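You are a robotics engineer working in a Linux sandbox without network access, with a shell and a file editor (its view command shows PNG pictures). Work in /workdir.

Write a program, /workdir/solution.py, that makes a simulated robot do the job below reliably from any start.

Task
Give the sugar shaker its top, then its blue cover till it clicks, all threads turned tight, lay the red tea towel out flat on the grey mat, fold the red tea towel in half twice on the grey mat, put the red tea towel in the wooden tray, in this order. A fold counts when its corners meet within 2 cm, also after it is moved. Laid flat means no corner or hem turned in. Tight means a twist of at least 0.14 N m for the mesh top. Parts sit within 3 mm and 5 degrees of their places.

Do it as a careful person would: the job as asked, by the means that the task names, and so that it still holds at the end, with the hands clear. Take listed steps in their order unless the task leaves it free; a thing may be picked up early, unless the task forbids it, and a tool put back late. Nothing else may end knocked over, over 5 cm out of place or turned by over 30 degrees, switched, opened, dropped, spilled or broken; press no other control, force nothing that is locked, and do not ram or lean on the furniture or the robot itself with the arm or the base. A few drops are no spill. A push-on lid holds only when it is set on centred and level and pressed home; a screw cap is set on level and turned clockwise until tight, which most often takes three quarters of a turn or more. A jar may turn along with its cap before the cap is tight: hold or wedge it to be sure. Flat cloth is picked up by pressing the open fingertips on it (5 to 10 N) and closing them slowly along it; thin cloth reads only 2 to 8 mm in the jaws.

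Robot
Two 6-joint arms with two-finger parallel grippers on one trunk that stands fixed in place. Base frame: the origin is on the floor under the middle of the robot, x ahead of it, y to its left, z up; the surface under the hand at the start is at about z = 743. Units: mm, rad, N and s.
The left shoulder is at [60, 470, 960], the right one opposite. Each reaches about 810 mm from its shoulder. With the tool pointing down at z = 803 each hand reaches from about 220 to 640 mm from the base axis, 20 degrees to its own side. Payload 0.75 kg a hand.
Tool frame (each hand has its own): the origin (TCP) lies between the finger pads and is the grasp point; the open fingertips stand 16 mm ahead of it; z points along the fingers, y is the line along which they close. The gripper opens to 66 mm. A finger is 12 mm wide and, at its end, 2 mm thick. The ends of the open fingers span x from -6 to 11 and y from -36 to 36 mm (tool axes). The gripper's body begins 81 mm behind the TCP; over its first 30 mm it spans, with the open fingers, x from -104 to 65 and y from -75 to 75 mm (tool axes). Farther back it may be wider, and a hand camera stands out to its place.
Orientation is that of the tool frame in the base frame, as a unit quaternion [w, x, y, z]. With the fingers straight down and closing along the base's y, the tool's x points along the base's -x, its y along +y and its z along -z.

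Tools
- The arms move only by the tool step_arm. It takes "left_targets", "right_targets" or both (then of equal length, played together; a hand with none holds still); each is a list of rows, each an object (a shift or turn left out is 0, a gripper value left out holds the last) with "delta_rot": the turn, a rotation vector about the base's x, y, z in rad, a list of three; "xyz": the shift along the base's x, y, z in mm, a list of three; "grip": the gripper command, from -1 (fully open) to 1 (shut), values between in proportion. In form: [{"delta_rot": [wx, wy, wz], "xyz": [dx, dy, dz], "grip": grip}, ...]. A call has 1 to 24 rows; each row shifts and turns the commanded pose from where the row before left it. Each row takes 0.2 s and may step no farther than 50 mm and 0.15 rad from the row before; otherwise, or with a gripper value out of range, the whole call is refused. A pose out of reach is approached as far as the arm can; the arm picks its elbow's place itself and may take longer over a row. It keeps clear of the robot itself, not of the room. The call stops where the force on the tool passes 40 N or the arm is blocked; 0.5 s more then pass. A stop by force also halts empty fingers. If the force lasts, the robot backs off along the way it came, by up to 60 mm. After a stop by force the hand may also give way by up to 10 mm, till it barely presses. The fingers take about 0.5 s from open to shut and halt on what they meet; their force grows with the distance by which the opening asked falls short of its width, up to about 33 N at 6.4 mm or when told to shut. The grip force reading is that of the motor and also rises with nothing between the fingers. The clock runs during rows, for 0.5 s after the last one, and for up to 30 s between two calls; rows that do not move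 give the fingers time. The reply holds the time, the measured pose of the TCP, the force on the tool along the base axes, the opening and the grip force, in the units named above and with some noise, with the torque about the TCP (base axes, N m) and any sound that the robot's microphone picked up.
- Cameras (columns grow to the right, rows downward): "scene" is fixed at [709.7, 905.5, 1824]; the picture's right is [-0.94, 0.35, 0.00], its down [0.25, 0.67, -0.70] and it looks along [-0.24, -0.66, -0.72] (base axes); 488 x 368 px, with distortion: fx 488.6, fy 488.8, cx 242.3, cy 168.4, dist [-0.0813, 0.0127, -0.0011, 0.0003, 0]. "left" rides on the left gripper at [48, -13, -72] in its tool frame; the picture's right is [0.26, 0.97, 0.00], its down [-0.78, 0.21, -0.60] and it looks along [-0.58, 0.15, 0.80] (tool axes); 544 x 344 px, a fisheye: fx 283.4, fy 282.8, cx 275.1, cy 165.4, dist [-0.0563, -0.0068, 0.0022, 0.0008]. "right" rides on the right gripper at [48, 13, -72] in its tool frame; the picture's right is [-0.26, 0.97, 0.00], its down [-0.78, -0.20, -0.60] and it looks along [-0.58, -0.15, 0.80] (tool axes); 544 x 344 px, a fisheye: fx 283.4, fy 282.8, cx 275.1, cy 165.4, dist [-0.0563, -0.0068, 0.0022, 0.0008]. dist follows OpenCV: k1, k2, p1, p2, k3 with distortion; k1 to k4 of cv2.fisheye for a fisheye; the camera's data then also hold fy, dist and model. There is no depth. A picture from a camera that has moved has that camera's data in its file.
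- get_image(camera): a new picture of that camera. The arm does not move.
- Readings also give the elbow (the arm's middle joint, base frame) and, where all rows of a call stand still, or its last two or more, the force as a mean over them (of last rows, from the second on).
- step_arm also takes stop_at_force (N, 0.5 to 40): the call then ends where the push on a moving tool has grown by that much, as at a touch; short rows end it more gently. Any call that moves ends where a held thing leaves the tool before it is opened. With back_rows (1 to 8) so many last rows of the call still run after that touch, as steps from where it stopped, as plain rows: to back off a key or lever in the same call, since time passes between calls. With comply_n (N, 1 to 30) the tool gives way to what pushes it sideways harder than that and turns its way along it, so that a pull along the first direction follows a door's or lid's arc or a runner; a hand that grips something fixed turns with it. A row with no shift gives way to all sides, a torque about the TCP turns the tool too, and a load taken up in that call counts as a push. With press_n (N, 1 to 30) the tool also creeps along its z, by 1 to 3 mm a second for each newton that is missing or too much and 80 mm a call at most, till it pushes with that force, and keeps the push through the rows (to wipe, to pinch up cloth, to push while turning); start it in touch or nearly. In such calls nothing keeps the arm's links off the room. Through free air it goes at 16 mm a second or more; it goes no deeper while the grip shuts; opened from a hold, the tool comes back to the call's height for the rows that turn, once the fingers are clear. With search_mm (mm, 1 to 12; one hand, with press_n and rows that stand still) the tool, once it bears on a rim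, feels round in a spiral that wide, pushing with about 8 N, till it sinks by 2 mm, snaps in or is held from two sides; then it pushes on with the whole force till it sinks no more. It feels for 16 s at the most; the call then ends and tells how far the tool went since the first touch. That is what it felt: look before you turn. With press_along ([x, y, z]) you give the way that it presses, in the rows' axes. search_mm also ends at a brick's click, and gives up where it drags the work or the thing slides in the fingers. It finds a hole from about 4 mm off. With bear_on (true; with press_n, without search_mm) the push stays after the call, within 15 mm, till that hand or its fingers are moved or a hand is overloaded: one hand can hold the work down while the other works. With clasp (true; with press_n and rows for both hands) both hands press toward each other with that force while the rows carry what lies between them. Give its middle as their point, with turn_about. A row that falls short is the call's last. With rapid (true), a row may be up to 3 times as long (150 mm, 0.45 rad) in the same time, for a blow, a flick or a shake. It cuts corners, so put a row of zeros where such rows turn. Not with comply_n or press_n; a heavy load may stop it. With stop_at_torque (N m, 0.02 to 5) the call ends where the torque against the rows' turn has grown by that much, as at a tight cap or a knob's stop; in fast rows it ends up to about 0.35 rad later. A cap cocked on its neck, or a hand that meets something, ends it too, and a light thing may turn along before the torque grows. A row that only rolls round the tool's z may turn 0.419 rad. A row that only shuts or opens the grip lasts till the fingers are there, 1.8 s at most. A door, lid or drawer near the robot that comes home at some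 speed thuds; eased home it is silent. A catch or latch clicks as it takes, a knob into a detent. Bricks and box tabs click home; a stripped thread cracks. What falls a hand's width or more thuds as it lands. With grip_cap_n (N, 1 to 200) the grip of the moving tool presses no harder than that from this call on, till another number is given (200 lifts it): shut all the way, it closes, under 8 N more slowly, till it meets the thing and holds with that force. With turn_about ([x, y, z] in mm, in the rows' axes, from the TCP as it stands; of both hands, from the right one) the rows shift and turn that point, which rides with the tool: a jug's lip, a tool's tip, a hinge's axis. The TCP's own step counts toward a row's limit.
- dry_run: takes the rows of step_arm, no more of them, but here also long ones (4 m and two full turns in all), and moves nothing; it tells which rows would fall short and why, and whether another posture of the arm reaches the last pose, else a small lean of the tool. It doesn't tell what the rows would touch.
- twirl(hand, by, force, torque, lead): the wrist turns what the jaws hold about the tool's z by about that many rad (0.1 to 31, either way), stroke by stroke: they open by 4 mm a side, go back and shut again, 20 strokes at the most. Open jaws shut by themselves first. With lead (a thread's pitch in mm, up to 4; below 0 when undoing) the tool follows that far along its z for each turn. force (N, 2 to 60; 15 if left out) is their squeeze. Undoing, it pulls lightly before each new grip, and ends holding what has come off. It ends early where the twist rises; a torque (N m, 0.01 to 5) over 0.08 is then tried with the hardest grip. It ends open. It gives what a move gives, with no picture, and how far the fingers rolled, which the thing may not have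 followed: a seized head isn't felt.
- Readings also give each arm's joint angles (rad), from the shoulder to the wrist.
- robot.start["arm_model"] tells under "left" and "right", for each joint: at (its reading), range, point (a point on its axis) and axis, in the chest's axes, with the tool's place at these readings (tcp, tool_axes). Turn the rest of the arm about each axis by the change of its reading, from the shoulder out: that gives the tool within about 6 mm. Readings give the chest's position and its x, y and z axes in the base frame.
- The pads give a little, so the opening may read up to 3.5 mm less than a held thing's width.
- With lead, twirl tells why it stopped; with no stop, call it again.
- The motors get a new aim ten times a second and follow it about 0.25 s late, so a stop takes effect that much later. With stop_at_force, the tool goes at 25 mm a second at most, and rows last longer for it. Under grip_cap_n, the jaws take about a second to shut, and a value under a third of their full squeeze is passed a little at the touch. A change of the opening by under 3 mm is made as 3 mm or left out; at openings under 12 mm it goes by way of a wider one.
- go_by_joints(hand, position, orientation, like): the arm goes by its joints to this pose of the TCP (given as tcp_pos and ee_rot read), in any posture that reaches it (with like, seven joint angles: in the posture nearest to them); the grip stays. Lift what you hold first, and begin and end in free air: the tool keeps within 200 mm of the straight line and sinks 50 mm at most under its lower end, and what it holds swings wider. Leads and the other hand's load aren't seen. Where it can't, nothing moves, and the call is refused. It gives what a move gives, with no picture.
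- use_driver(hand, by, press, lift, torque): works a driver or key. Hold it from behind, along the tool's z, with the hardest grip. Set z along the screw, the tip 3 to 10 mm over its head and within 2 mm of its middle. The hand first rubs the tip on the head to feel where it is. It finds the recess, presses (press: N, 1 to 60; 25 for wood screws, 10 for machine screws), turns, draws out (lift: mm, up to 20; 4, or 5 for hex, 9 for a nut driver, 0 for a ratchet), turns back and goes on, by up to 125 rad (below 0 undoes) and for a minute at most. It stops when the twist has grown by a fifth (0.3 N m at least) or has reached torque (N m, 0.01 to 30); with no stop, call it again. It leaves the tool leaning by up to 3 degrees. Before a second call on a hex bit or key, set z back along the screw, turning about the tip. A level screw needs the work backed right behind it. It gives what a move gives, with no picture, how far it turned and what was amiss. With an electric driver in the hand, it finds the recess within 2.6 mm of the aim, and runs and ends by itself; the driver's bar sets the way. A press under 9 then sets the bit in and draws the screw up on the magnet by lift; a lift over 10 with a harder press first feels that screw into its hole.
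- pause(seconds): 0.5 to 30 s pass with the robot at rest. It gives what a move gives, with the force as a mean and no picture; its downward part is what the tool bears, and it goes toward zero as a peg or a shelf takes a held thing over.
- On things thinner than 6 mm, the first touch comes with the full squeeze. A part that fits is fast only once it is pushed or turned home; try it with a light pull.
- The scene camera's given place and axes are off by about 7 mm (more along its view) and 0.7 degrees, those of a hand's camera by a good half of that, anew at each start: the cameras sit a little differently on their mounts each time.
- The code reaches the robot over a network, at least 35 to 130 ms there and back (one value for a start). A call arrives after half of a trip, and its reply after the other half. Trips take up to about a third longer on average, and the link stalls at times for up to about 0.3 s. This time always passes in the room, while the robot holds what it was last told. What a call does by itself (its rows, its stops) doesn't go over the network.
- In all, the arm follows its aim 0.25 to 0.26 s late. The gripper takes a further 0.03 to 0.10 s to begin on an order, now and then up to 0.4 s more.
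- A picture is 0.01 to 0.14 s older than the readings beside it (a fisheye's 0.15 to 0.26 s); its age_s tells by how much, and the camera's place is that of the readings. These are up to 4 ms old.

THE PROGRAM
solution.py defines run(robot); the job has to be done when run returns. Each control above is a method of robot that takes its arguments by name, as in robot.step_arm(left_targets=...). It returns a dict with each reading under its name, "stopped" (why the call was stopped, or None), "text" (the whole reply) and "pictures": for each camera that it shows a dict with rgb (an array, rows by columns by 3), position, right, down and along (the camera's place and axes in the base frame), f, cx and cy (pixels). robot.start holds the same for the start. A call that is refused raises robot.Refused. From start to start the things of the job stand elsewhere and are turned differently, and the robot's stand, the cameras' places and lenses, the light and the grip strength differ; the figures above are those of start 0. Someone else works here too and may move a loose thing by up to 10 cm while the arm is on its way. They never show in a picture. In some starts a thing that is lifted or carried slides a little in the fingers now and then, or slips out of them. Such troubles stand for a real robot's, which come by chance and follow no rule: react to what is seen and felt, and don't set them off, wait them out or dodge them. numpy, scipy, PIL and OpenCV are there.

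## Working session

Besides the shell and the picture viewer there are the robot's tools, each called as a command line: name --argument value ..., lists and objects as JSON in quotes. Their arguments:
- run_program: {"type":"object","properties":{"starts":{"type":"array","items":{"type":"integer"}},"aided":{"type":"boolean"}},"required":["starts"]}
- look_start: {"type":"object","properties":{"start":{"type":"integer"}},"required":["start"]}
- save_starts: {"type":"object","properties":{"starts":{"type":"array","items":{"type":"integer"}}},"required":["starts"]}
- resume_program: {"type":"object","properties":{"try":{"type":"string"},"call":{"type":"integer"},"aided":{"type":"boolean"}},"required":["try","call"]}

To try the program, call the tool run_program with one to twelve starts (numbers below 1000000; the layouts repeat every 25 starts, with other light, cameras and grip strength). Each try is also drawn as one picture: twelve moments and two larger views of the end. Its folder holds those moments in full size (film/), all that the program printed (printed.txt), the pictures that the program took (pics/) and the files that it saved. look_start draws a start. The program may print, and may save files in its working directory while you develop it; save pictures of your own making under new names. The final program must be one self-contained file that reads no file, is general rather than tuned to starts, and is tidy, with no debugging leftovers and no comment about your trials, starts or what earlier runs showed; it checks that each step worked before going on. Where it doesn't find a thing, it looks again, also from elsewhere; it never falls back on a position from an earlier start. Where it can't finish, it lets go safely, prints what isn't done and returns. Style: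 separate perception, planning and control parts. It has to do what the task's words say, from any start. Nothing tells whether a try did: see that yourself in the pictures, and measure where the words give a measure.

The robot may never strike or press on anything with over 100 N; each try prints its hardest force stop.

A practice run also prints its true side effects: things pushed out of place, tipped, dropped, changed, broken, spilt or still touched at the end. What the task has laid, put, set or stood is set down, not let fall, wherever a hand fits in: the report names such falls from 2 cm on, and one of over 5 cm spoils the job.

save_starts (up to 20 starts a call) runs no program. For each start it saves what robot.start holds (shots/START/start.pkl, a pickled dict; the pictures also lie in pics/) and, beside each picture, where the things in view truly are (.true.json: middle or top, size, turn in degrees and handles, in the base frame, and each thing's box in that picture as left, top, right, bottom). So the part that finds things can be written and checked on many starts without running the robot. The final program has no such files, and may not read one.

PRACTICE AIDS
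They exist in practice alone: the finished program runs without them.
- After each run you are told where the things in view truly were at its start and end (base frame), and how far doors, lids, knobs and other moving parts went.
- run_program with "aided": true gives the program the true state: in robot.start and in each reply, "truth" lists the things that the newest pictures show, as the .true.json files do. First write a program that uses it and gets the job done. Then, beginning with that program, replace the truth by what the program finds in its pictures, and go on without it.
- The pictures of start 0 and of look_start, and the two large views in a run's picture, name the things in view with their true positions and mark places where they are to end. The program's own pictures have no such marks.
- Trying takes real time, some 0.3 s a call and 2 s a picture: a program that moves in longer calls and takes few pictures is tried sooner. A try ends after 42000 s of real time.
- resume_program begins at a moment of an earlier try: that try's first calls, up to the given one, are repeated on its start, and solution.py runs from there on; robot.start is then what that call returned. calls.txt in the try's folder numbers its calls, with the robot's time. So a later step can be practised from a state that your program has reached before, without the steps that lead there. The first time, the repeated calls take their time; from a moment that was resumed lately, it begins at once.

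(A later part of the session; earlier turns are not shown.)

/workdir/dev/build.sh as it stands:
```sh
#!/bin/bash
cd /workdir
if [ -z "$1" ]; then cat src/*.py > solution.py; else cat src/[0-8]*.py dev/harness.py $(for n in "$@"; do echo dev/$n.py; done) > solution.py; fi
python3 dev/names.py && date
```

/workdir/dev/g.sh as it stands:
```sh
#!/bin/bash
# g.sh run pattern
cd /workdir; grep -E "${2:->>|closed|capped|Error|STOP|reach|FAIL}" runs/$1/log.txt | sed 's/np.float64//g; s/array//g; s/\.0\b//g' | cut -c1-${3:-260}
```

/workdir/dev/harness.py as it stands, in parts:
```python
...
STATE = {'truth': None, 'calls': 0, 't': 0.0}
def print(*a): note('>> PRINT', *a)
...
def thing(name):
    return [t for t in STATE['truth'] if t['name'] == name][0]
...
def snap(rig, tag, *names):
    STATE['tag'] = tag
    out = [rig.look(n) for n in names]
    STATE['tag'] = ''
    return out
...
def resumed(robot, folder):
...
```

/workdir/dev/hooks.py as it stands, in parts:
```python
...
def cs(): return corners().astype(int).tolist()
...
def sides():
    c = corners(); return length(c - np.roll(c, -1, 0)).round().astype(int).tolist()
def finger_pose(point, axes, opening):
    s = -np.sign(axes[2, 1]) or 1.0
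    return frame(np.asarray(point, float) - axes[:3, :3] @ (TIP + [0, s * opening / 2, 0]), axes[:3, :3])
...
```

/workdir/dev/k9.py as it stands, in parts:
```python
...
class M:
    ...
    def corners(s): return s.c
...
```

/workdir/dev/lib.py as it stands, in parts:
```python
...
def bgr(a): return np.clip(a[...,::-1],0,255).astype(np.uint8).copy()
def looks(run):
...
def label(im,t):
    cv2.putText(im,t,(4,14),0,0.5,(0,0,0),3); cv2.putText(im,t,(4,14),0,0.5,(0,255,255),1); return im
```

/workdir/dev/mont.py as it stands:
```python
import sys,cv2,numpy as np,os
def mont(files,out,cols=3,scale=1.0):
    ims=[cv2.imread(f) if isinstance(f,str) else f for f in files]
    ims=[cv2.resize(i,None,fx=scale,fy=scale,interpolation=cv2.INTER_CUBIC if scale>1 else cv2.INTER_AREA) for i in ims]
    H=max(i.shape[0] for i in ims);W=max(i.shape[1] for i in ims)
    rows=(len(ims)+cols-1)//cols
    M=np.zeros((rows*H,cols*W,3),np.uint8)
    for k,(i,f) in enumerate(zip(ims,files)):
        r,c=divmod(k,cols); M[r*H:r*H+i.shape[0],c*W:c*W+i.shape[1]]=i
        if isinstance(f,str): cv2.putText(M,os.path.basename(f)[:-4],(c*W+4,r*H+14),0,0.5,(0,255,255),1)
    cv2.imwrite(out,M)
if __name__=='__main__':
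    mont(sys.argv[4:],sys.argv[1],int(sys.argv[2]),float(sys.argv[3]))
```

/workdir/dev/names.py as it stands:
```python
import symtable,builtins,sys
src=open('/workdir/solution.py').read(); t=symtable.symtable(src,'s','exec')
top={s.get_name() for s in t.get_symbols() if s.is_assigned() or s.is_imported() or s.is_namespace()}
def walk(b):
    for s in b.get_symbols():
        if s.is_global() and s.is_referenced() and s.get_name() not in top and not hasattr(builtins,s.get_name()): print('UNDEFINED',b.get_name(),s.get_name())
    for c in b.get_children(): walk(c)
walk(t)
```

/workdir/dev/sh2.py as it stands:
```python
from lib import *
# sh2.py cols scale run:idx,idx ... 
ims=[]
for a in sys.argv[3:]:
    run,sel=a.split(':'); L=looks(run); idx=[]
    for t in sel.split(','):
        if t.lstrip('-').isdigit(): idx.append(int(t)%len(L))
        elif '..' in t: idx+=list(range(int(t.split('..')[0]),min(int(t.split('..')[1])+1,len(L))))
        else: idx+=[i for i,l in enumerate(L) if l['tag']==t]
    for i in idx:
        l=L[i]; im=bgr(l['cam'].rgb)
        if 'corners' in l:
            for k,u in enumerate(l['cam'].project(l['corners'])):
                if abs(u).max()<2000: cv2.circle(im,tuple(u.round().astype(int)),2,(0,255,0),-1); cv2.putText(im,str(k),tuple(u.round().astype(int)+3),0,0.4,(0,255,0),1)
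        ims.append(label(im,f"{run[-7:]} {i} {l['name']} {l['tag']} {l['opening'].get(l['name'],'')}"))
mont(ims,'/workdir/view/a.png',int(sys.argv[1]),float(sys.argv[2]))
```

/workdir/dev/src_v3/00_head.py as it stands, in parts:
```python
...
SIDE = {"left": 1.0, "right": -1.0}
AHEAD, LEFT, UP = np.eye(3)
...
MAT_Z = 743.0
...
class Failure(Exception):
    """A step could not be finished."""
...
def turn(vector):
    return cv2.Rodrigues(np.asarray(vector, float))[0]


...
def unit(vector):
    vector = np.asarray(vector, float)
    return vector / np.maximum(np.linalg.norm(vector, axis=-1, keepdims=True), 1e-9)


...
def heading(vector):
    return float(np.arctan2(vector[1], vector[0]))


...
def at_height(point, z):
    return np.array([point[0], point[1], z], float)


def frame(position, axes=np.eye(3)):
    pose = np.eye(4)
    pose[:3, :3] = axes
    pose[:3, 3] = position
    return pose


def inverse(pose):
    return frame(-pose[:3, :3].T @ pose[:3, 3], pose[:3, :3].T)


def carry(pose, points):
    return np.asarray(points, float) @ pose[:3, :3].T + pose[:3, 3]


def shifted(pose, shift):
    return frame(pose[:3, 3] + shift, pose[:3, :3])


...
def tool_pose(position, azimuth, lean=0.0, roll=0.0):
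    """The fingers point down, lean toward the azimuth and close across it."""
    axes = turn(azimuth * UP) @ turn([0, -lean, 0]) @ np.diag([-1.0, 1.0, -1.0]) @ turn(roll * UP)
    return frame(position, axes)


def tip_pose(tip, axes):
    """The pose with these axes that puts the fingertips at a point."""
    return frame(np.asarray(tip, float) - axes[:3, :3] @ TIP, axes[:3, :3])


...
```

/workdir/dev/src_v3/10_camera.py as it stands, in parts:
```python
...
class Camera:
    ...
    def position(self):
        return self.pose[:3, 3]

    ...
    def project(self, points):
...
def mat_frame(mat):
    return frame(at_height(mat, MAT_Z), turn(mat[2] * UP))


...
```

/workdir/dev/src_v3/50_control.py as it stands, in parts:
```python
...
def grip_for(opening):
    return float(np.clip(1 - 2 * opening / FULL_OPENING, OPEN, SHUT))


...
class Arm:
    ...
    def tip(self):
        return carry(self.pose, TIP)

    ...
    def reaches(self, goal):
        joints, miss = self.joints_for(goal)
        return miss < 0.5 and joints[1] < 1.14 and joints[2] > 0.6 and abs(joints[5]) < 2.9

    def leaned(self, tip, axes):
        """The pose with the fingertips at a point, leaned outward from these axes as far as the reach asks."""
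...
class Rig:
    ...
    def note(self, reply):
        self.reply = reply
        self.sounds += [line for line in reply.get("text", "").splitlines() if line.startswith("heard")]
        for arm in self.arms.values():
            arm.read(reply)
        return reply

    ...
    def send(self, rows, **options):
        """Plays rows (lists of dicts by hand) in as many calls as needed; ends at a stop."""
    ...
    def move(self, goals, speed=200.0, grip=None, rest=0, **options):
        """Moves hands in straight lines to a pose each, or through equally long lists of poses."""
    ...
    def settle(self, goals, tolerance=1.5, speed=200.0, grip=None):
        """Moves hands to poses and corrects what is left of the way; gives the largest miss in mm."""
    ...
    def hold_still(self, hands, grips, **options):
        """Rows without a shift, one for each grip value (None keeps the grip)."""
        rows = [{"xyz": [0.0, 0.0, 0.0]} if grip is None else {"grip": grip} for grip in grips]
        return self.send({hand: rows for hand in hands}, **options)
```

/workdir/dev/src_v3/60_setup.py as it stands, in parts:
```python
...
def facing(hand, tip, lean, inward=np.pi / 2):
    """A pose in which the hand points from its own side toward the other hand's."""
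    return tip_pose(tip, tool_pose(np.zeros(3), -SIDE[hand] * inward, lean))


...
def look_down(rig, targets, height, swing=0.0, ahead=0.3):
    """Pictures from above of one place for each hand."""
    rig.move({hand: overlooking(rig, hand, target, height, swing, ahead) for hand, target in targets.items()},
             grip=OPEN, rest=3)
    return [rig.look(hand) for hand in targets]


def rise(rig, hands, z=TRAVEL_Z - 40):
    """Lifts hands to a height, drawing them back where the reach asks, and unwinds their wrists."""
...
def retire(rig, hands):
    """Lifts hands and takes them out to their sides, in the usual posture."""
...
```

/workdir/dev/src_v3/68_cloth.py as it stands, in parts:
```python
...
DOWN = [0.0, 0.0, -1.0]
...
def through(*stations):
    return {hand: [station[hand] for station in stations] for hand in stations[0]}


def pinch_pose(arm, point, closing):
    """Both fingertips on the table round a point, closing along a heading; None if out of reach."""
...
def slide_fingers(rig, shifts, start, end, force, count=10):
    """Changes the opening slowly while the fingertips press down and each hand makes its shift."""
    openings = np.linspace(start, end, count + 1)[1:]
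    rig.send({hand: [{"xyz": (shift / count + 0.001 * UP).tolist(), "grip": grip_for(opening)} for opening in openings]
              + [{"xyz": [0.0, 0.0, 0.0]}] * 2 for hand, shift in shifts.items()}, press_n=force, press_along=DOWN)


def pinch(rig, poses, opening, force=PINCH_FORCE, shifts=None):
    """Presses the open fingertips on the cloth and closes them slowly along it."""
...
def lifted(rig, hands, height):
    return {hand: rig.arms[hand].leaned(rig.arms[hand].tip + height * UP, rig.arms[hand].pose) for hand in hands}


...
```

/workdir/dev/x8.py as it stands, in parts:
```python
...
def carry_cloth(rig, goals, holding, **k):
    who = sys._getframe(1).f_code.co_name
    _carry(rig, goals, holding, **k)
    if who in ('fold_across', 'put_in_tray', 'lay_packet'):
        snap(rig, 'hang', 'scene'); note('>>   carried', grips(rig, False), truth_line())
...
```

```bash
cd /workdir && cat dev/x3.py dev/x5.py dev/x6.py | cut -c1-200 | head -120; cat dev/lib.py
```

```text
def experiment(robot):
    v = variant()
    rig = Rig(robot); calibrate(rig); save_cal(rig)
    mat = at_height(rig.calibration.mat, MAT_Z)
    retire(rig, HANDS)
    scene = snap(rig, 'start', 'scene')[0]
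    L, R = rig.arms['left'], rig.arms['right']
    middle = at_height(ClothMap([scene]).outline.mean(0), MAT_Z)
    cloth = ClothMap([scene, look_down(rig, 'left', middle, 260)])
    target = [middle, *corners()[1:]][v % 4]
    p, closing = choose_pinch(cloth, L, target)
    pinch(rig, {'left': (at_height(p, TABLE_Z + 2), closing)}, opening=44)
    rig.move({'left': [shifted(L.pose, 120 * UP), facing('left', at_height((p + HANG) / 2, 1150), 0.9), facing('left', HANG, 1.5)]}, speed=170, grip=SHUT)
    holder = 'left'
    for turn_ in range(4):
        ell = catch(rig, other(holder))
        if ell > 425 and turn_ > 0: break
        half = 0.35 * ell
        rig.move(level(half, HANG[0], 1120, 1.0), speed=170)
        rig.hold_still([holder], [OPEN])
        rig.move({holder: facing(holder, [HANG[0], SIDE[holder] * 300, 1120], 0.9)})
        holder = other(holder)
        rig.move({holder: facing(holder, HANG, 1.5), other(holder): facing(other(holder), [HANG[0] - 30, -SIDE[holder] * 260, 1000], 1.0)}, speed=170)
    half = (ell - 22) / 2 - 5
    rig.move(route(level(0.7 * half, HANG[0], 1100, 1.2), level(half, 430, 1080, 1.1)), speed=170)
    snap(rig, 'diagonal', 'scene'); note('grips', *[length(corners() - tip_of(a)) for a in (L, R)], L.opening, R.opening)
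    if v >= 4:
        row = lambda dz: {'xyz': [0, 0, dz]}
        rig.send({h: [row(45), row(-45), row(45), row(-45), row(0)] for h in HANDS})
        snap(rig, 'shaken', 'scene')
    rig.move(route(level(half, 540, 1010, 1.0), level(half, 500, 920, 0.9), level(half, 330, 780, 0.7), level(half, 300, 765, 0.7)), speed=170)
    note('openings', L.opening, R.opening)
    free = holder; kept = other(holder)
    rig.hold_still([free], [grip_for(30)])
    rig.move({free: [shifted(rig.arms[free].pose, [0, SIDE[free] * 30, 70]), tool_pose([330, SIDE[free] * 200, 930], rig.arms[free].bearing([330, SIDE[free] * 200]))]})
    cam = look_down(rig, free, np.array([440, SIDE[free] * 70.0]), 280, 'triangle'); snap(rig, 'triangle', 'scene')
    cloth = ClothMap([cam]); c = corners(); held = length(c - tip_of(rig.arms[kept])).argmin()
    k = {0: 3, 3: 0, 1: 2, 2: 1}[held]; note('held', held, 'take', k, length(c[k] - c[held]))
    p, closing = choose_pinch(cloth, rig.arms[free], c[k])
    pinch(rig, {free: (p, closing)}, opening=44, look=['own'])
    half = length(p - tip_of(rig.arms[kept])) / 2 - 5
    rig.move({h: shifted(rig.arms[h].pose, 50 * UP) for h in HANDS}, speed=120, grip=SHUT)
    rig.move(route(level(half - 15, 400, 950, 0.7), level(half, 430, 1080, 1.0)), speed=170)
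    snap(rig, 'edge', 'scene'); note('grips', *[length(corners() - tip_of(a)) for a in (L, R)], L.opening, R.opening, half)
    def over(x, z, lean): return {h: facing(h, mat + [x, SIDE[h] * half, z], lean) for h in HANDS}
    rig.move(route(over(140, 280, 1.0), over(110, 200, 0.9), over(-90, 30, 0.7), over(-130, 10, 0.7)), speed=170)
    let_go(rig, HANDS)
    overview(rig, 'flat')
def HEAP_SHARE(): return (0.0, 0.6)[variant() % 2]
hook('upper_flap', lambda r, *a: f"{r[0]} {r[1].tip} {r[1].inward} {r[1].bluntness:.0f}")
def report(rig):
    cloth = survey(rig); p = towel_place(rig); out = {}
    for e in (1, -1):
        for h in HANDS:
            try: out[e, h] = cloth.corner(carry(p, [e * 140, SIDE[h] * 205, 0]), np.array([-e, -SIDE[h]]), 90.0)
            except Failure as f: note('>> no corner', e, h)
    t = thing('red tea towel')
    note('>> SURVEY', int(cloth.area), [(c.tip.astype(int).tolist(), round(float(c.bluntness))) for c in out.values()], 'TRUE', cs(), sides(), t['top_z'], t['lies_open'])
    return out
def experiment(robot):
    rig = Rig(robot); calibrate(rig); save_cal(rig)
    span = take_opposite_corners(rig, lift_heap(rig, find_towel(rig)))
    lay_diagonal(rig, span); tell(rig, 'diagonal')
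    take_long_hem(rig)
    lay_by_hem(rig, 1)
    report(rig)
def HEAP_SHARE(): return 0.0
def try_pinch(rig, poses, opening, force):
    hands = list(poses)
    rig.move({hand: shifted(pose, 30 * UP) for hand, pose in poses.items()}, grip=grip_for(opening))
    rig.settle({hand: shifted(pose, 15 * UP) for hand, pose in poses.items()}, tolerance=2.5, speed=120.0)
    rig.move(poses, speed=60.0)
    rig.hold_still(hands, [None] * 3, press_n=force, press_along=DOWN)
    t0 = {h: rig.arms[h].tip for h in hands}
    slide_fingers(rig, hands, opening, 0.0, force, 8)
    snap(rig, 'pinched', *hands)
    note('>>   got', {h: (rig.arms[h].opening, (t0[h] - carry(poses[h], TIP)).round().tolist(), (rig.arms[h].tip - t0[h]).round().tolist()) for h in hands})
    slide_fingers(rig, hands, 4.0, opening, 2.0, 4)
    rig.move(lifted(rig, hands, 40.0), speed=150.0)
def experiment(robot):
    rig = resumed(robot, '037_start3')
    for opening, inset, force in ((40, 25, 7), (40, 32, 7), (48, 36, 7), (32, 26, 7)):
        for end in ('near', 'far'):
            tell(rig, 'before'); c = corners(); n = named_corners(); poses = {}
            for h in HANDS:
                k = n[end, h]; inward = unit(unit(c[k - 1] - c[k]) + unit(c[(k + 1) % 4] - c[k]))
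                poses[h] = pinch_pose(rig.arms[h], c[k] + inset * inward, heading(inward) + np.pi / 2)
                if poses[h] is None: note('>> unreachable', end, h); del poses[h]
            note('>> TRY', opening, inset, force, end, {h: n[end, h] for h in poses}, [round(float(np.arccos(-p[2,2])),2) for p in poses.values()])
            try_pinch(rig, poses, opening, force)
    tell(rig, 'end')
import glob,os
_src=''.join(open(f).read() for f in sorted(glob.glob('/workdir/src/[0-8]*.py')))
exec(compile(_src,'lib','exec'))
import pickle,json,time,sys
from mont import mont
np.set_printoptions(precision=2,suppress=True,linewidth=200)
def bgr(a): return np.clip(a[...,::-1],0,255).astype(np.uint8).copy()
def looks(run):
    L=pickle.load(open(f'/workdir/runs/{run}/looks.pkl','rb'))
    for l in L:
        c=Camera.__new__(Camera); c.__dict__.update(l['cam']); c.rgb=c.rgb.astype(np.float32); c.clear=c.clear.astype(np.float32); l['cam']=c
        l['T']={t['name']:t for t in l['truth'] or []}
        if 'red tea towel' in l['T'] and 'grey mat' in l['T']:
            m=l['T']['grey mat']; true=frame(m['top'],turn(np.radians(m['yaw']+90)*UP)); l['to_cal']=mat_frame(l['mat'])@inverse(true)
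            l['corners']=carry(l['to_cal'],np.array(l['T']['red tea towel']['own_corners']))
    return L
def label(im,t):
    cv2.putText(im,t,(4,14),0,0.5,(0,0,0),3); cv2.putText(im,t,(4,14),0,0.5,(0,255,255),1); return im
```

```bash
cd /workdir/dev && cat > q1.py <<'E'
from lib import *
ims=[]
for run in ('041_start0','041_start11'):
    L=looks(run); l=[x for x in L if x['name']=='scene' and x['tag']=='find_towel'][0]
    im=cv2.resize(bgr(l['cam'].rgb*1.6),None,fx=1.7,fy=1.7,interpolation=cv2.INTER_CUBIC)
    xe=l['mat'][0]-188
    for z,col in ((740,(0,255,0)),(830,(0,255,255))):
        for x in (xe,160,60):
            p=l['cam'].project(np.array([[x,y,z] for y in np.linspace(-700,700,30)]))*1.7
            cv2.polylines(im,[p.round().astype(np.int32)],False,col,1)
    ims.append(im)
mont(ims,'/workdir/view/a.png',2,1.0)
d=pickle.load(open('/workdir/runs/041_start0/cal.pkl','rb'))
print(d['start']['arm_model']['right'])
E
python3 q1.py
```

```text
{'at': [0.88593, 0.18832, 0.0, 1.32558, 0.00087, 1.63764, 0.88261], 'range': [[-3.05433, 3.05433], [-1.81514, 1.22173], [0.0, 0.0], [0.03491, 3.10669], [-3.05433, 3.05433], [-1.8326, 2.19911], [-3.05433, 3.05433]], 'point': [[60.0, -470.0, -48.0], [60.0, -470.0, 0.0], [60.0, -470.0, 0.0], [132.5, -381.2, 283.5], [258.9, -226.6, 294.9], [322.0, -149.2, 300.6], [321.3, -150.0, 195.9]], 'axis': [[0.0, 0.0, 1.0], [-0.7745, 0.6326, 0.0], [0.0, 0.0, 0.0], [-0.7745, 0.6326, 0.0], [0.6316, 0.7732, 0.0569], [-0.7745, 0.6326, 0.0009], [-0.007, -0.0072, -1.0]], 'slides': [False, False, False, False, False, False, False], 'tcp': [320.7, -150.7, 100.9], 'tool_axes': [[-1.0, -0.0025, 0.0062], [-0.0025, 1.0, -0.0071], [-0.0062, -0.0072, -1.0]]}
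```

View /workdir/view/a.png

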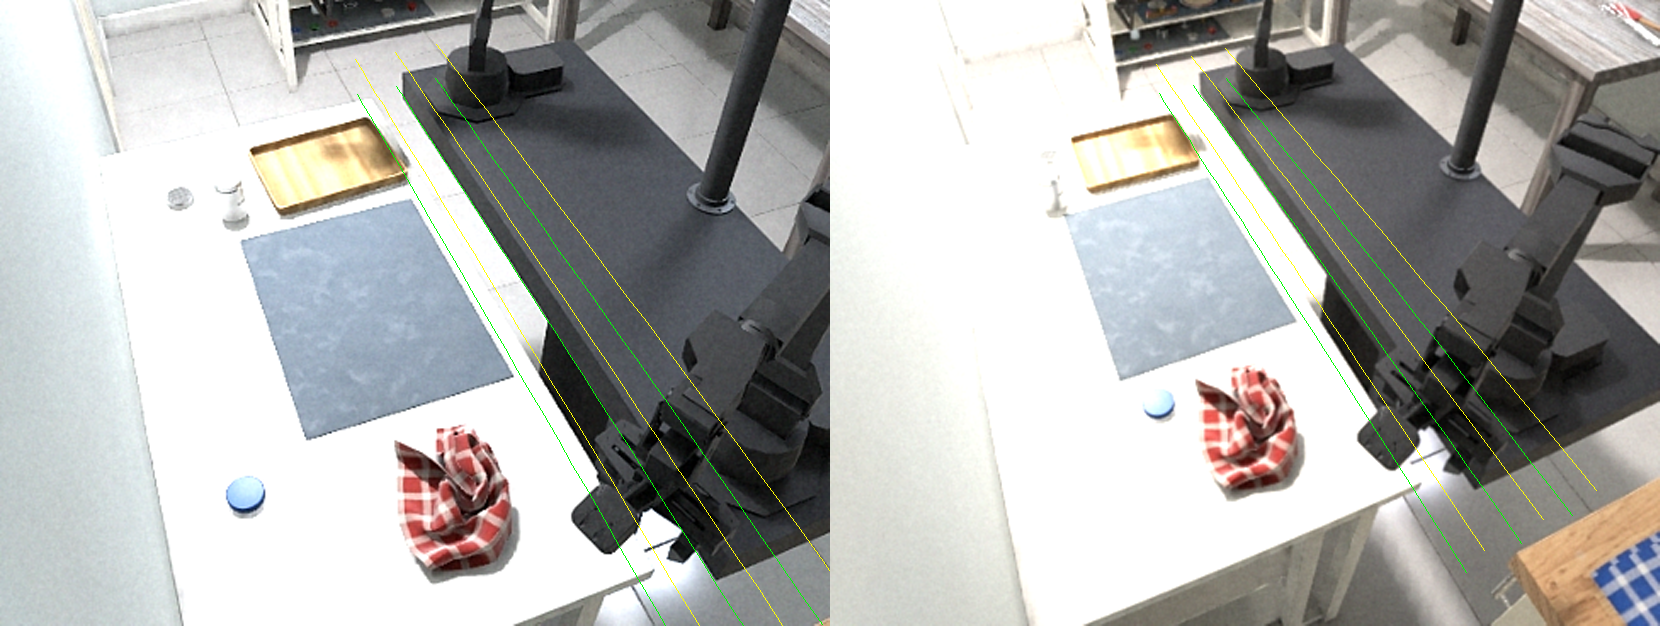

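```bash
cd /workdir/dev && cat > q2.py <<'E'
from lib import *
# hand pictures that look toward the platform
ims=[]
for run in ('041_start0','041_start11'):
    L=looks(run)
    for i,l in enumerate(L):
        if l['name']=='scene': continue
        c=l['cam']; p=c.project(np.array([[170.,y,800.] for y in np.linspace(-400,400,20)]))
        ok=(p[:,0]>0)&(p[:,0]<544)&(p[:,1]>0)&(p[:,1]<344)
        if ok.sum()>6 and len(ims)<9 and i%2==0:
            im=cv2.resize(bgr(255*(c.rgb/255)**0.6),None,fx=1,fy=1)
            for (x,z),col in (((160,800),(0,255,0)),((190,830),(0,255,255)),((l['mat'][0]-188,740),(255,0,255))):
                P=np.array([[x,y,z] for y in np.linspace(-600,600,60)],float); p=c.project(P)
                for q in p:
                    if abs(q).max()<2000: cv2.circle(im,tuple(q.round().astype(int)),1,col,-1)
            ims.append(label(im,f"{run} {i} {c.position.round()}"))
mont(ims,'/workdir/view/a.png',3,1.0)
E
python3 q2.py
```

```text
(no output)
```

View /workdir/view/a.png

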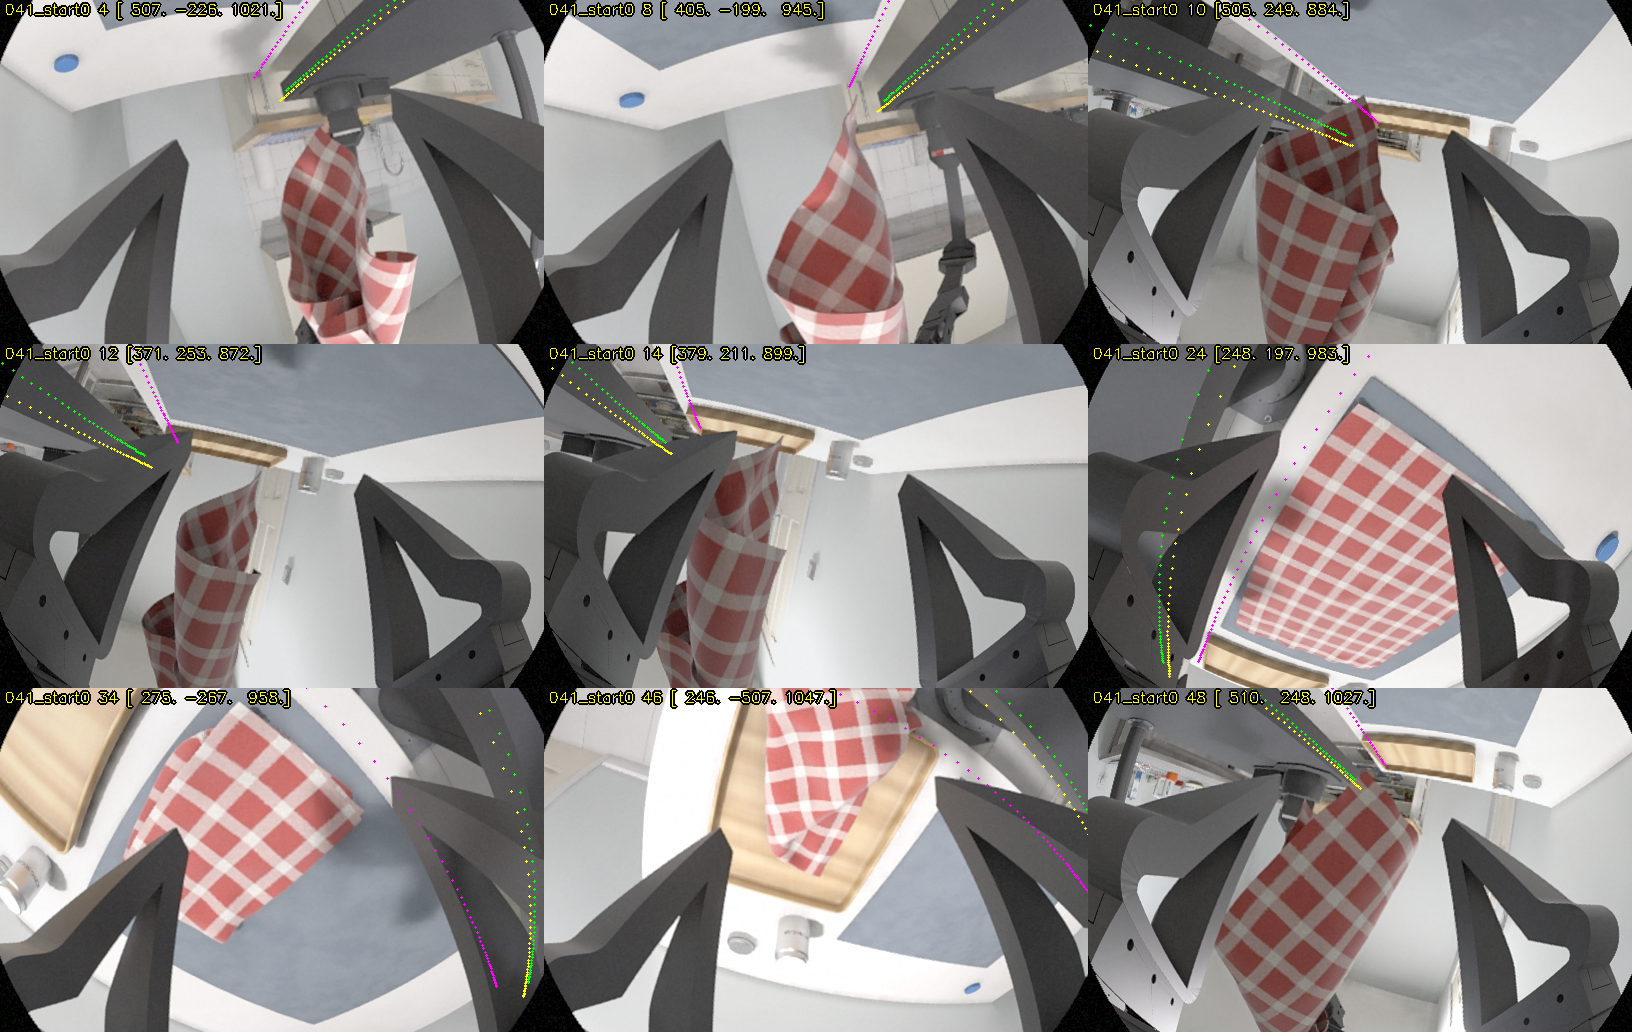

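```bash
cd /workdir && cp -r src dev/src_v4 && cat > dev/y.py <<'E'
def RIDGE_HEIGHT(): return 8
def CREASE_TILT(): return 0
def state(rig, tag, *cams):
    snap(rig, tag, *(cams or ('scene',)))
    t = thing('red tea towel')
    note('>>', tag, cs(), sides(), 'top', t['top_z'], 'open', t['lies_open'], {h[0]: (a.opening, a.tip.astype(int).tolist()) for h, a in rig.arms.items() if a.opening < 30})
def xy(p): return np.array(p[:2], float)
E
cat > dev/y1.py <<'E'
def experiment(robot):
    rig = resumed(robot, '041_start11'); L, R = rig.arms['left'], rig.arms['right']
    state(rig, 'start'); c = corners()
    r, l = xy(c[:2].mean(0)), xy(c[2:].mean(0)); along = unit(l - r); near = np.array([-along[1], along[0]])
    inward = unit(along + near)
    poses = {'right': pinch_pose(R, r + 24 * inward, heading(inward) + np.pi / 2),
             'left': pinch_pose(L, l + 68 * near - 27 * along, heading(along))}
    try: pinch(rig, poses, 62.0, 8.0, shifts={'right': np.zeros(3), 'left': -31 * np.r_[along, 0]})
    except Failure as f: note('>> F', f)
    state(rig, 'pinched', 'left', 'right', 'scene')
    rig.move({h: a.leaned(a.tip + 90 * UP - SIDE[h] * 30 * LEFT, a.pose) for h, a in rig.arms.items()}, speed=100.0, rest=3)
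    state(rig, 'lifted', 'left', 'right', 'scene')
E
dev/build.sh hooks y y1
```

```text
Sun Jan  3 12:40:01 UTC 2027
```

resume_program --try "041_start11" --call 134 --aided true

```text
start 11: the program ran to its end; ended at 240 s after 19 calls; force stops 0; side effects: red towel is still touched; picture: runs/042_start11/film.png
truly, at the start (base frame, mm): shaker can middle [625.0, -351.0, 781.0], turned -95.0 degrees; mesh top middle [605.0, -514.0, 750.0], turned -123.0 degrees; blue cover middle [568.0, 251.0, 746.0], turned -97.0 degrees; red tea towel middle [428.0, 341.0, 762.0], its own corners [[390.0, 315.0, 742.0], [424.0, 227.0, 741.0], [496.0, 242.0, 770.0], [512.0, 443.0, 741.0]], 26% lying open; grey mat top [443.0, -60.0, 743.0], turned -90.0 degrees; linen tray top [408.0, -452.0, 745.0], turned -91.0 degrees; tea towel middle [68.0, 948.0, 913.0], its own corners [[-46.0, 781.0, 911.0], [-41.0, 783.0, 913.0], [-42.0, 790.0, 914.0], [-42.0, 794.0, 916.0]], 26% lying open; wooden tray middle [408.0, -452.0, 752.0], turned -91.0 degrees
truly, at the end (base frame, mm): shaker can middle [625.0, -351.0, 781.0], turned -95.0 degrees; mesh top middle [605.0, -514.0, 750.0], turned -123.0 degrees; blue cover middle [568.0, 251.0, 746.0], turned -97.0 degrees; red tea towel middle [391.0, -51.0, 789.0], its own corners [[445.0, -217.0, 851.0], [428.0, -194.0, 869.0], [447.0, 92.0, 841.0], [440.0, 103.0, 834.0]], 35% lying open; grey mat top [443.0, -60.0, 743.0], turned -90.0 degrees; wooden tray middle [408.0, -452.0, 752.0], turned -91.0 degrees
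```

```bash
cd /workdir/dev && ./g.sh 042_start11 && python3 sh2.py 3 0.9 042_start11:pinched,lifted
```

```text
[2 217s] >> start [[447, -246, 744], [446, -245, 746], [455, 165, 745], [453, 167, 744]] [2, 411, 3, 414] top 752 open 0.51 {}
[12 237s] >> < pinch aim [([ 430, -228,  745]), ([386, 141, 745])] lean [0, 0] l:w3.5 tip[391 106 746] c3@64 r:w3.5 tip[ 434 -225  746] c0@28
[15 237s] >> pinched [[449, -246, 758], [433, -224, 777], [455, 127, 750], [447, 136, 744]] [33, 353, 13, 383] top 777 open 0.43 {'l': (3.5, [391, 106, 746]), 'r': (3.5, [434, -225, 746])}
[19 239s] >> lifted [[449, -218, 851], [433, -194, 869], [455, 90, 841], [448, 101, 834]] [34, 288, 15, 320] top 869 open 0.35 {'l': (3.3, [388, 77, 836]), 'r': (3.3, [434, -197, 839])}
```

View /workdir/view/a.png

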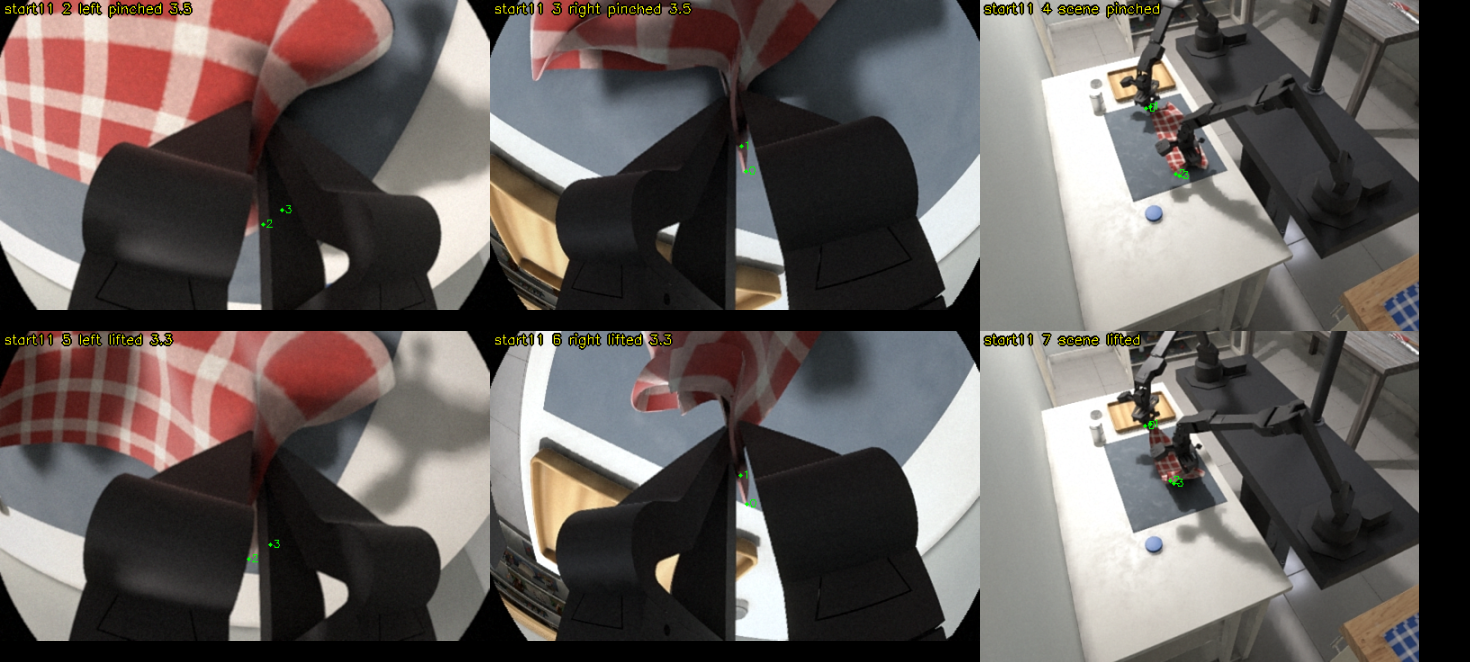

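```bash
cd /workdir && cat >> dev/y.py <<'E'
def push_pinch(rig, arm, edge, inward, opening, azimuth=None, force=8.0, outside=4.0):
    inward = np.r_[inward[:2], 0]
    point = at_height(edge, MAT_Z + 2) + (opening / 2 - outside) * inward
    pose = pinch_pose(arm, point, heading(inward)) if azimuth is None else tip_pose(point, tool_pose(np.zeros(3), azimuth))
    pinch(rig, {arm.hand: pose}, opening, force, shifts={arm.hand: opening / 2 * inward})
def zigzag(rig, opening, release):
    R = rig.arms['right']; retire(rig, ['left']); c = corners()
    r, l = xy(c[:2].mean(0)), xy(c[2:].mean(0))
    if r[1] > l[1]: r, l = l, r
    along = unit(l - r); near = np.array([-along[1], along[0]])
    rise(rig, ['right'], 860.0)
    rig.move({'right': [tool_pose(at_height(r + 68 * near, 860), a) for a in (1.0, 2.0, heading(near))]})
    push_pinch(rig, R, r + 68 * near, along, opening, heading(near))
    state(rig, 'pinched', 'right')
    place = mat_frame(rig.calibration.mat) @ frame([-175 + 45, -150, 0]); reach = 410 - opening + 4; top = reach - 205
    def st(x, h, y=0.0, tilt=0.0, az=0.0): return {'right': place @ tip_pose([x, y, h], frame(np.zeros(3), turn(az * UP) @ turn(tilt * LEFT)) @ facing('right', np.zeros(3), 0.0))}
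    def t(x, h, **k):
        for tilt in np.arange(0, 1.3, 0.1):
            s = st(x, h, tilt=-tilt, **k)
            if R.reaches(s['right']): return s
        raise Failure(f'reach {x} {h}')
    carry_cloth(rig, through({'right': shifted(R.pose, [0, 15, 100])}, t(20, 260, az=1.2), t(-10, 340, az=0.5), t(-85, 350)), ['right'], speed=150.0, rest=3)
    state(rig, 'hung')
    carry_cloth(rig, through(t(-88, 260), t(0, 260), t(150, 260), t(225, 150)), ['right'], speed=130.0, rest=2)
    state(rig, 'half', 'scene', 'right')
    carry_cloth(rig, through(t(205 - top * 0.3, top * 0.93), t(205 - top * 0.62, top * 0.7)), ['right'], speed=100.0, rest=2)
    state(rig, 'back', 'scene', 'right')
    c = carry(inverse(place), corners()); free = c[np.argsort(c[:, 2])[:2]].mean(0); note('>> free', free)
    x, y = free[0] + opening - 4, free[1] + 68
    carry_cloth(rig, through(t(x + 15, 55, y=y), t(x, 20, y=y)), ['right'], speed=80.0)
    rig.settle(t(x, 6, y=y), tolerance=2.5, speed=60.0)
    state(rig, 'down', 'right')
    release(rig, R, -place[:3, 0], opening)
def release(rig, arm, outward, opening):
    slide_fingers(rig, {arm.hand: opening / 2 * outward}, 4.0, opening + 4, 2.0, 8)
    state(rig, 'opened', arm.hand)
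    rig.move(lifted(rig, [arm.hand], 80.0), speed=120.0, rest=2)
    state(rig, 'released', arm.hand)
E
cat > dev/y1.py <<'E'
def experiment(robot):
    rig = resumed(robot, '041_start11'); state(rig, 'start')
    zigzag(rig, 44.0, release)
    STATE['tag'] = 'packet'; look_down(rig, {'right': corners().mean(0) + [60, 40, 0]}, 200.0); state(rig, 'packet')
E
dev/build.sh hooks y y1; cat dev/k9.py | head -24
```

```text
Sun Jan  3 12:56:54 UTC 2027
from k4 import *
lib.RIDGE_HEIGHT=lambda:8.; lib.CREASE_TILT=lambda:.15; lib.TWO_LAYERS=0
lib.slide_fingers=lambda *a,**k:None
def rect(c,l,w):
    return {(e,h):Corner(np.array([c[0]+e*l/2,c[1]+SIDE[h]*w/2]),unit(np.array([-e,-SIDE[h]])),0) for e in (1,-1) for h in HANDS}
class M:
    def __init__(s,c): s.c=c
    def corners(s): return s.c
Rig.look=lambda *a,**k:None
Rig.roll=lambda *a,**k:None
real=lib.survey
for mat,trays in (([443,-60,0],[(423,-446,.17),(399,-480,-.17)]),([443,40,0],[(423,-330,.17),(399,-380,-.17)]),([493,-110,0],[(473,-480,.17),(449,-530,-.17)])):
  rig.calibration.mat=np.array(mat,float); p=towel_place(rig)[:3,3]; print(mat,p)
  for h in HANDS: put(h,side_by_side(390,0,900,440,0.3)[h])
  def fake(c):
    def f(rig,place,*st):
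        for s in st: look_down(rig,{h:carry(place,[*q,0.]) for h,q in s.items()},230.)
        return M(c)
    lib.survey=f
  fake(rect(p+[-45,0,0],136,410)); c=fold_lengthwise(rig,rect(p,280,410))
  fake(rect(packet_place(rig)[:3,3]+[-25,0,0],200,136)); c=fold_across(rig,c); print(' fold lean',np.arccos(-arms['right'].pose[2,2]))
  for t in trays:
    lib.find_tray=lambda rig:frame([t[0],t[1],745],turn(t[2]*UP)); print(' tray',t)
    put_in_tray(rig,c); put_in_tray(rig,rect(t,200,136))
```

resume_program --try "041_start11" --call 134 --aided true

```text
start 11: the program ran to its end; ended at 260 s after 33 calls; force stops 0; side effects: none; picture: runs/043_start11/film.png
truly, at the start (base frame, mm): shaker can middle [625.0, -351.0, 781.0], turned -95.0 degrees; mesh top middle [605.0, -514.0, 750.0], turned -123.0 degrees; blue cover middle [568.0, 251.0, 746.0], turned -97.0 degrees; red tea towel middle [428.0, 341.0, 762.0], its own corners [[390.0, 315.0, 742.0], [424.0, 227.0, 741.0], [496.0, 242.0, 770.0], [512.0, 443.0, 741.0]], 26% lying open; grey mat top [443.0, -60.0, 743.0], turned -90.0 degrees; linen tray top [408.0, -452.0, 745.0], turned -91.0 degrees; tea towel middle [68.0, 948.0, 913.0], its own corners [[-46.0, 781.0, 911.0], [-41.0, 783.0, 913.0], [-42.0, 790.0, 914.0], [-42.0, 794.0, 916.0]], 26% lying open; wooden tray middle [408.0, -452.0, 752.0], turned -91.0 degrees
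truly, at the end (base frame, mm): shaker can middle [625.0, -351.0, 781.0], turned -95.0 degrees; mesh top middle [605.0, -514.0, 750.0], turned -123.0 degrees; blue cover middle [568.0, 251.0, 746.0], turned -97.0 degrees; red tea towel middle [363.0, -202.0, 752.0], its own corners [[289.0, -232.0, 752.0], [300.0, -249.0, 756.0], [303.0, -264.0, 744.0], [292.0, -265.0, 744.0]], 25% lying open; grey mat top [443.0, -60.0, 743.0], turned -90.0 degrees; linen tray top [408.0, -452.0, 745.0], turned -91.0 degrees; wooden tray middle [408.0, -452.0, 752.0], turned -91.0 degrees; tea towel middle [68.0, 948.0, 913.0], its own corners [[-46.0, 781.0, 911.0], [-41.0, 783.0, 913.0], [-42.0, 790.0, 914.0], [-42.0, 794.0, 916.0]], 26% lying open
```

```bash
cd /workdir/dev && ./g.sh 043_start11 && python3 sh2.py 4 0.75 043_start11:pinched,hung,half,back,down,opened,released,packet
```

```text
[2 217s] >> start [[447, -246, 744], [446, -245, 746], [455, 165, 745], [453, 167, 744]] [2, 411, 3, 414] top 752 open 0.51 {}
[13 235s] >> < pinch aim [([ 379, -226,  745])] lean [0] r:w2.4 tip[ 380 -204  746] c0@49
[14 235s] >> pinched [[417, -235, 755], [422, -229, 761], [456, 163, 745], [454, 165, 744]] [10, 395, 3, 403] top 778 open 0.47 {'r': (2.4, [380, -204, 746])}
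[16 240s] >> hung [[226, -259, 1112], [227, -272, 1112], [295, -249, 745], [297, -248, 744]] [13, 374, 2, 375] top 1127 open 0.11 {'r': (2.4, [233, -204, 1097])}
[19 245s] >> half [[528, -265, 903], [527, -279, 906], [318, -254, 744], [307, -254, 744]] [14, 266, 11, 272] top 922 open 0.3 {'r': (2.4, [539, -214, 889])}
[22 248s] >> back [[413, -262, 873], [412, -274, 878], [318, -254, 744], [307, -254, 744]] [13, 165, 11, 167] top 889 open 0.26 {'r': (2.4, [422, -210, 859])}
[22 248s] >> free [ -4.5 -45.    1. ]
[25 252s] >> down [[331, -222, 768], [344, -235, 780], [318, -261, 744], [308, -261, 744]] [22, 51, 10, 51] top 780 open 0.25 {'r': (2.4, [353, -186, 748])}
[28 255s] >> opened [[305, -222, 768], [313, -243, 765], [308, -262, 744], [297, -263, 744]] [23, 29, 11, 48] top 783 open 0.25 {}
[30 257s] >> released [[293, -231, 752], [304, -248, 756], [307, -263, 744], [296, -264, 744]] [21, 19, 11, 34] top 780 open 0.25 {}
[33 259s] >> packet [[293, -231, 752], [304, -248, 756], [307, -263, 744], [296, -264, 744]] [21, 19, 11, 34] top 780 open 0.25 {}
```

View /workdir/view/a.png

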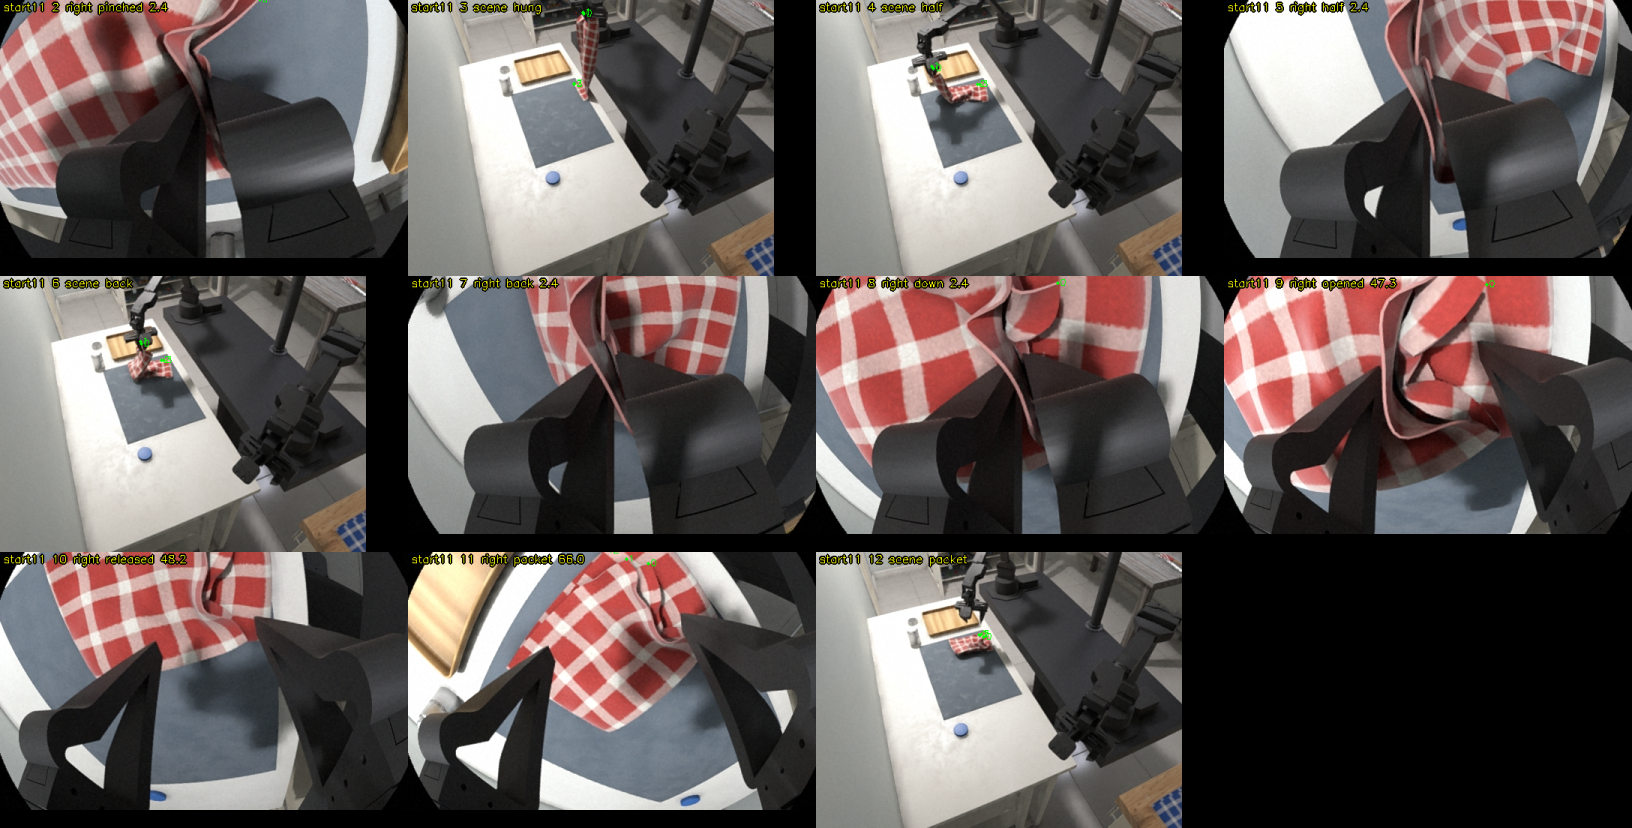

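```bash
cd /workdir && cat >> dev/y.py <<'E'
def tilted(inward, tilt, azimuth=None):
    inward = np.r_[inward[:2], 0]
    if azimuth is None:
        azimuth = heading(inward) + np.pi / 2
        if np.cos(azimuth) < 0: azimuth += np.pi
    return frame(np.zeros(3), turn(tilt * np.cross(inward, UP))) @ tool_pose(np.zeros(3), azimuth)
def scoop(rig, jobs, opening=40.0, force=5.0, depth=25.0):
    """jobs: hand -> (edge point, inward, tilt)"""
    poses = {h: finger_pose(at_height(xy(e) - 10 * i[:2], MAT_Z + 1), tilted(i, t), opening) for h, (e, i, t) in jobs.items()}
    hands = list(jobs)
    rig.move({h: shifted(p, 50 * UP) for h, p in poses.items()}, grip=grip_for(opening))
    rig.settle({h: shifted(p, 12 * UP) for h, p in poses.items()}, tolerance=2.5, speed=120.0)
    rig.move(poses, speed=60.0)
    rig.hold_still(hands, [None] * 3, press_n=force, press_along=DOWN)
    state(rig, 'ready', *hands)
    slide_fingers(rig, {h: (depth + 10) * np.r_[j[1][:2], 0] for h, j in jobs.items()}, opening, opening, force, 8)
    state(rig, 'slid', *hands)
    shifts = {h: -opening / 2 * np.sign(p[2, 1]) * p[:3, 1] for h, p in poses.items()}
    rig.send({h: [{'xyz': (s / 6).tolist(), 'grip': grip_for(o)} for o in np.linspace(opening, 0, 7)[1:]] + [{'xyz': [0, 0, 0]}] * 3 for h, s in shifts.items()})
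    state(rig, 'closed', *hands)
E
cat > dev/y1.py <<'E'
def experiment(robot):
    rig = resumed(robot, '041_start11'); state(rig, 'start'); c = corners()
    r, l = xy(c[:2].mean(0)), xy(c[2:].mean(0)); along = unit(l - r); near = np.array([-along[1], along[0]])
    scoop(rig, {'right': (r + 68 * near, along, 0.45), 'left': (l + 68 * near, -along, 0.7)})
    rig.move({h: shifted(a.pose, 70 * UP - SIDE[h] * 20 * LEFT) for h, a in rig.arms.items()}, speed=100.0, rest=3)
    state(rig, 'lifted', 'left', 'right')
E
dev/build.sh hooks y y1
```

```text
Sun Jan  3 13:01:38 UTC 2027
```

resume_program --try "041_start11" --call 134 --aided true

```text
start 11: the program ran to its end; ended at 234 s after 20 calls; force stops 0; side effects: red towel is still touched; picture: runs/044_start11/film.png
truly, at the start (base frame, mm): shaker can middle [625.0, -351.0, 781.0], turned -95.0 degrees; mesh top middle [605.0, -514.0, 750.0], turned -123.0 degrees; blue cover middle [568.0, 251.0, 746.0], turned -97.0 degrees; red tea towel middle [428.0, 341.0, 762.0], its own corners [[390.0, 315.0, 742.0], [424.0, 227.0, 741.0], [496.0, 242.0, 770.0], [512.0, 443.0, 741.0]], 26% lying open; grey mat top [443.0, -60.0, 743.0], turned -90.0 degrees; linen tray top [408.0, -452.0, 745.0], turned -91.0 degrees; tea towel middle [68.0, 948.0, 913.0], its own corners [[-46.0, 781.0, 911.0], [-41.0, 783.0, 913.0], [-42.0, 790.0, 914.0], [-42.0, 794.0, 916.0]], 26% lying open; wooden tray middle [408.0, -452.0, 752.0], turned -91.0 degrees
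truly, at the end (base frame, mm): shaker can middle [625.0, -351.0, 781.0], turned -95.0 degrees; mesh top middle [605.0, -514.0, 750.0], turned -123.0 degrees; blue cover middle [568.0, 251.0, 746.0], turned -97.0 degrees; red tea towel middle [385.0, -44.0, 771.0], its own corners [[427.0, -231.0, 810.0], [429.0, -233.0, 829.0], [418.0, 145.0, 782.0], [444.0, 158.0, 744.0]], 43% lying open; grey mat top [443.0, -60.0, 743.0], turned -90.0 degrees; linen tray top [408.0, -452.0, 745.0], turned -91.0 degrees; wooden tray middle [408.0, -452.0, 752.0], turned -91.0 degrees
```

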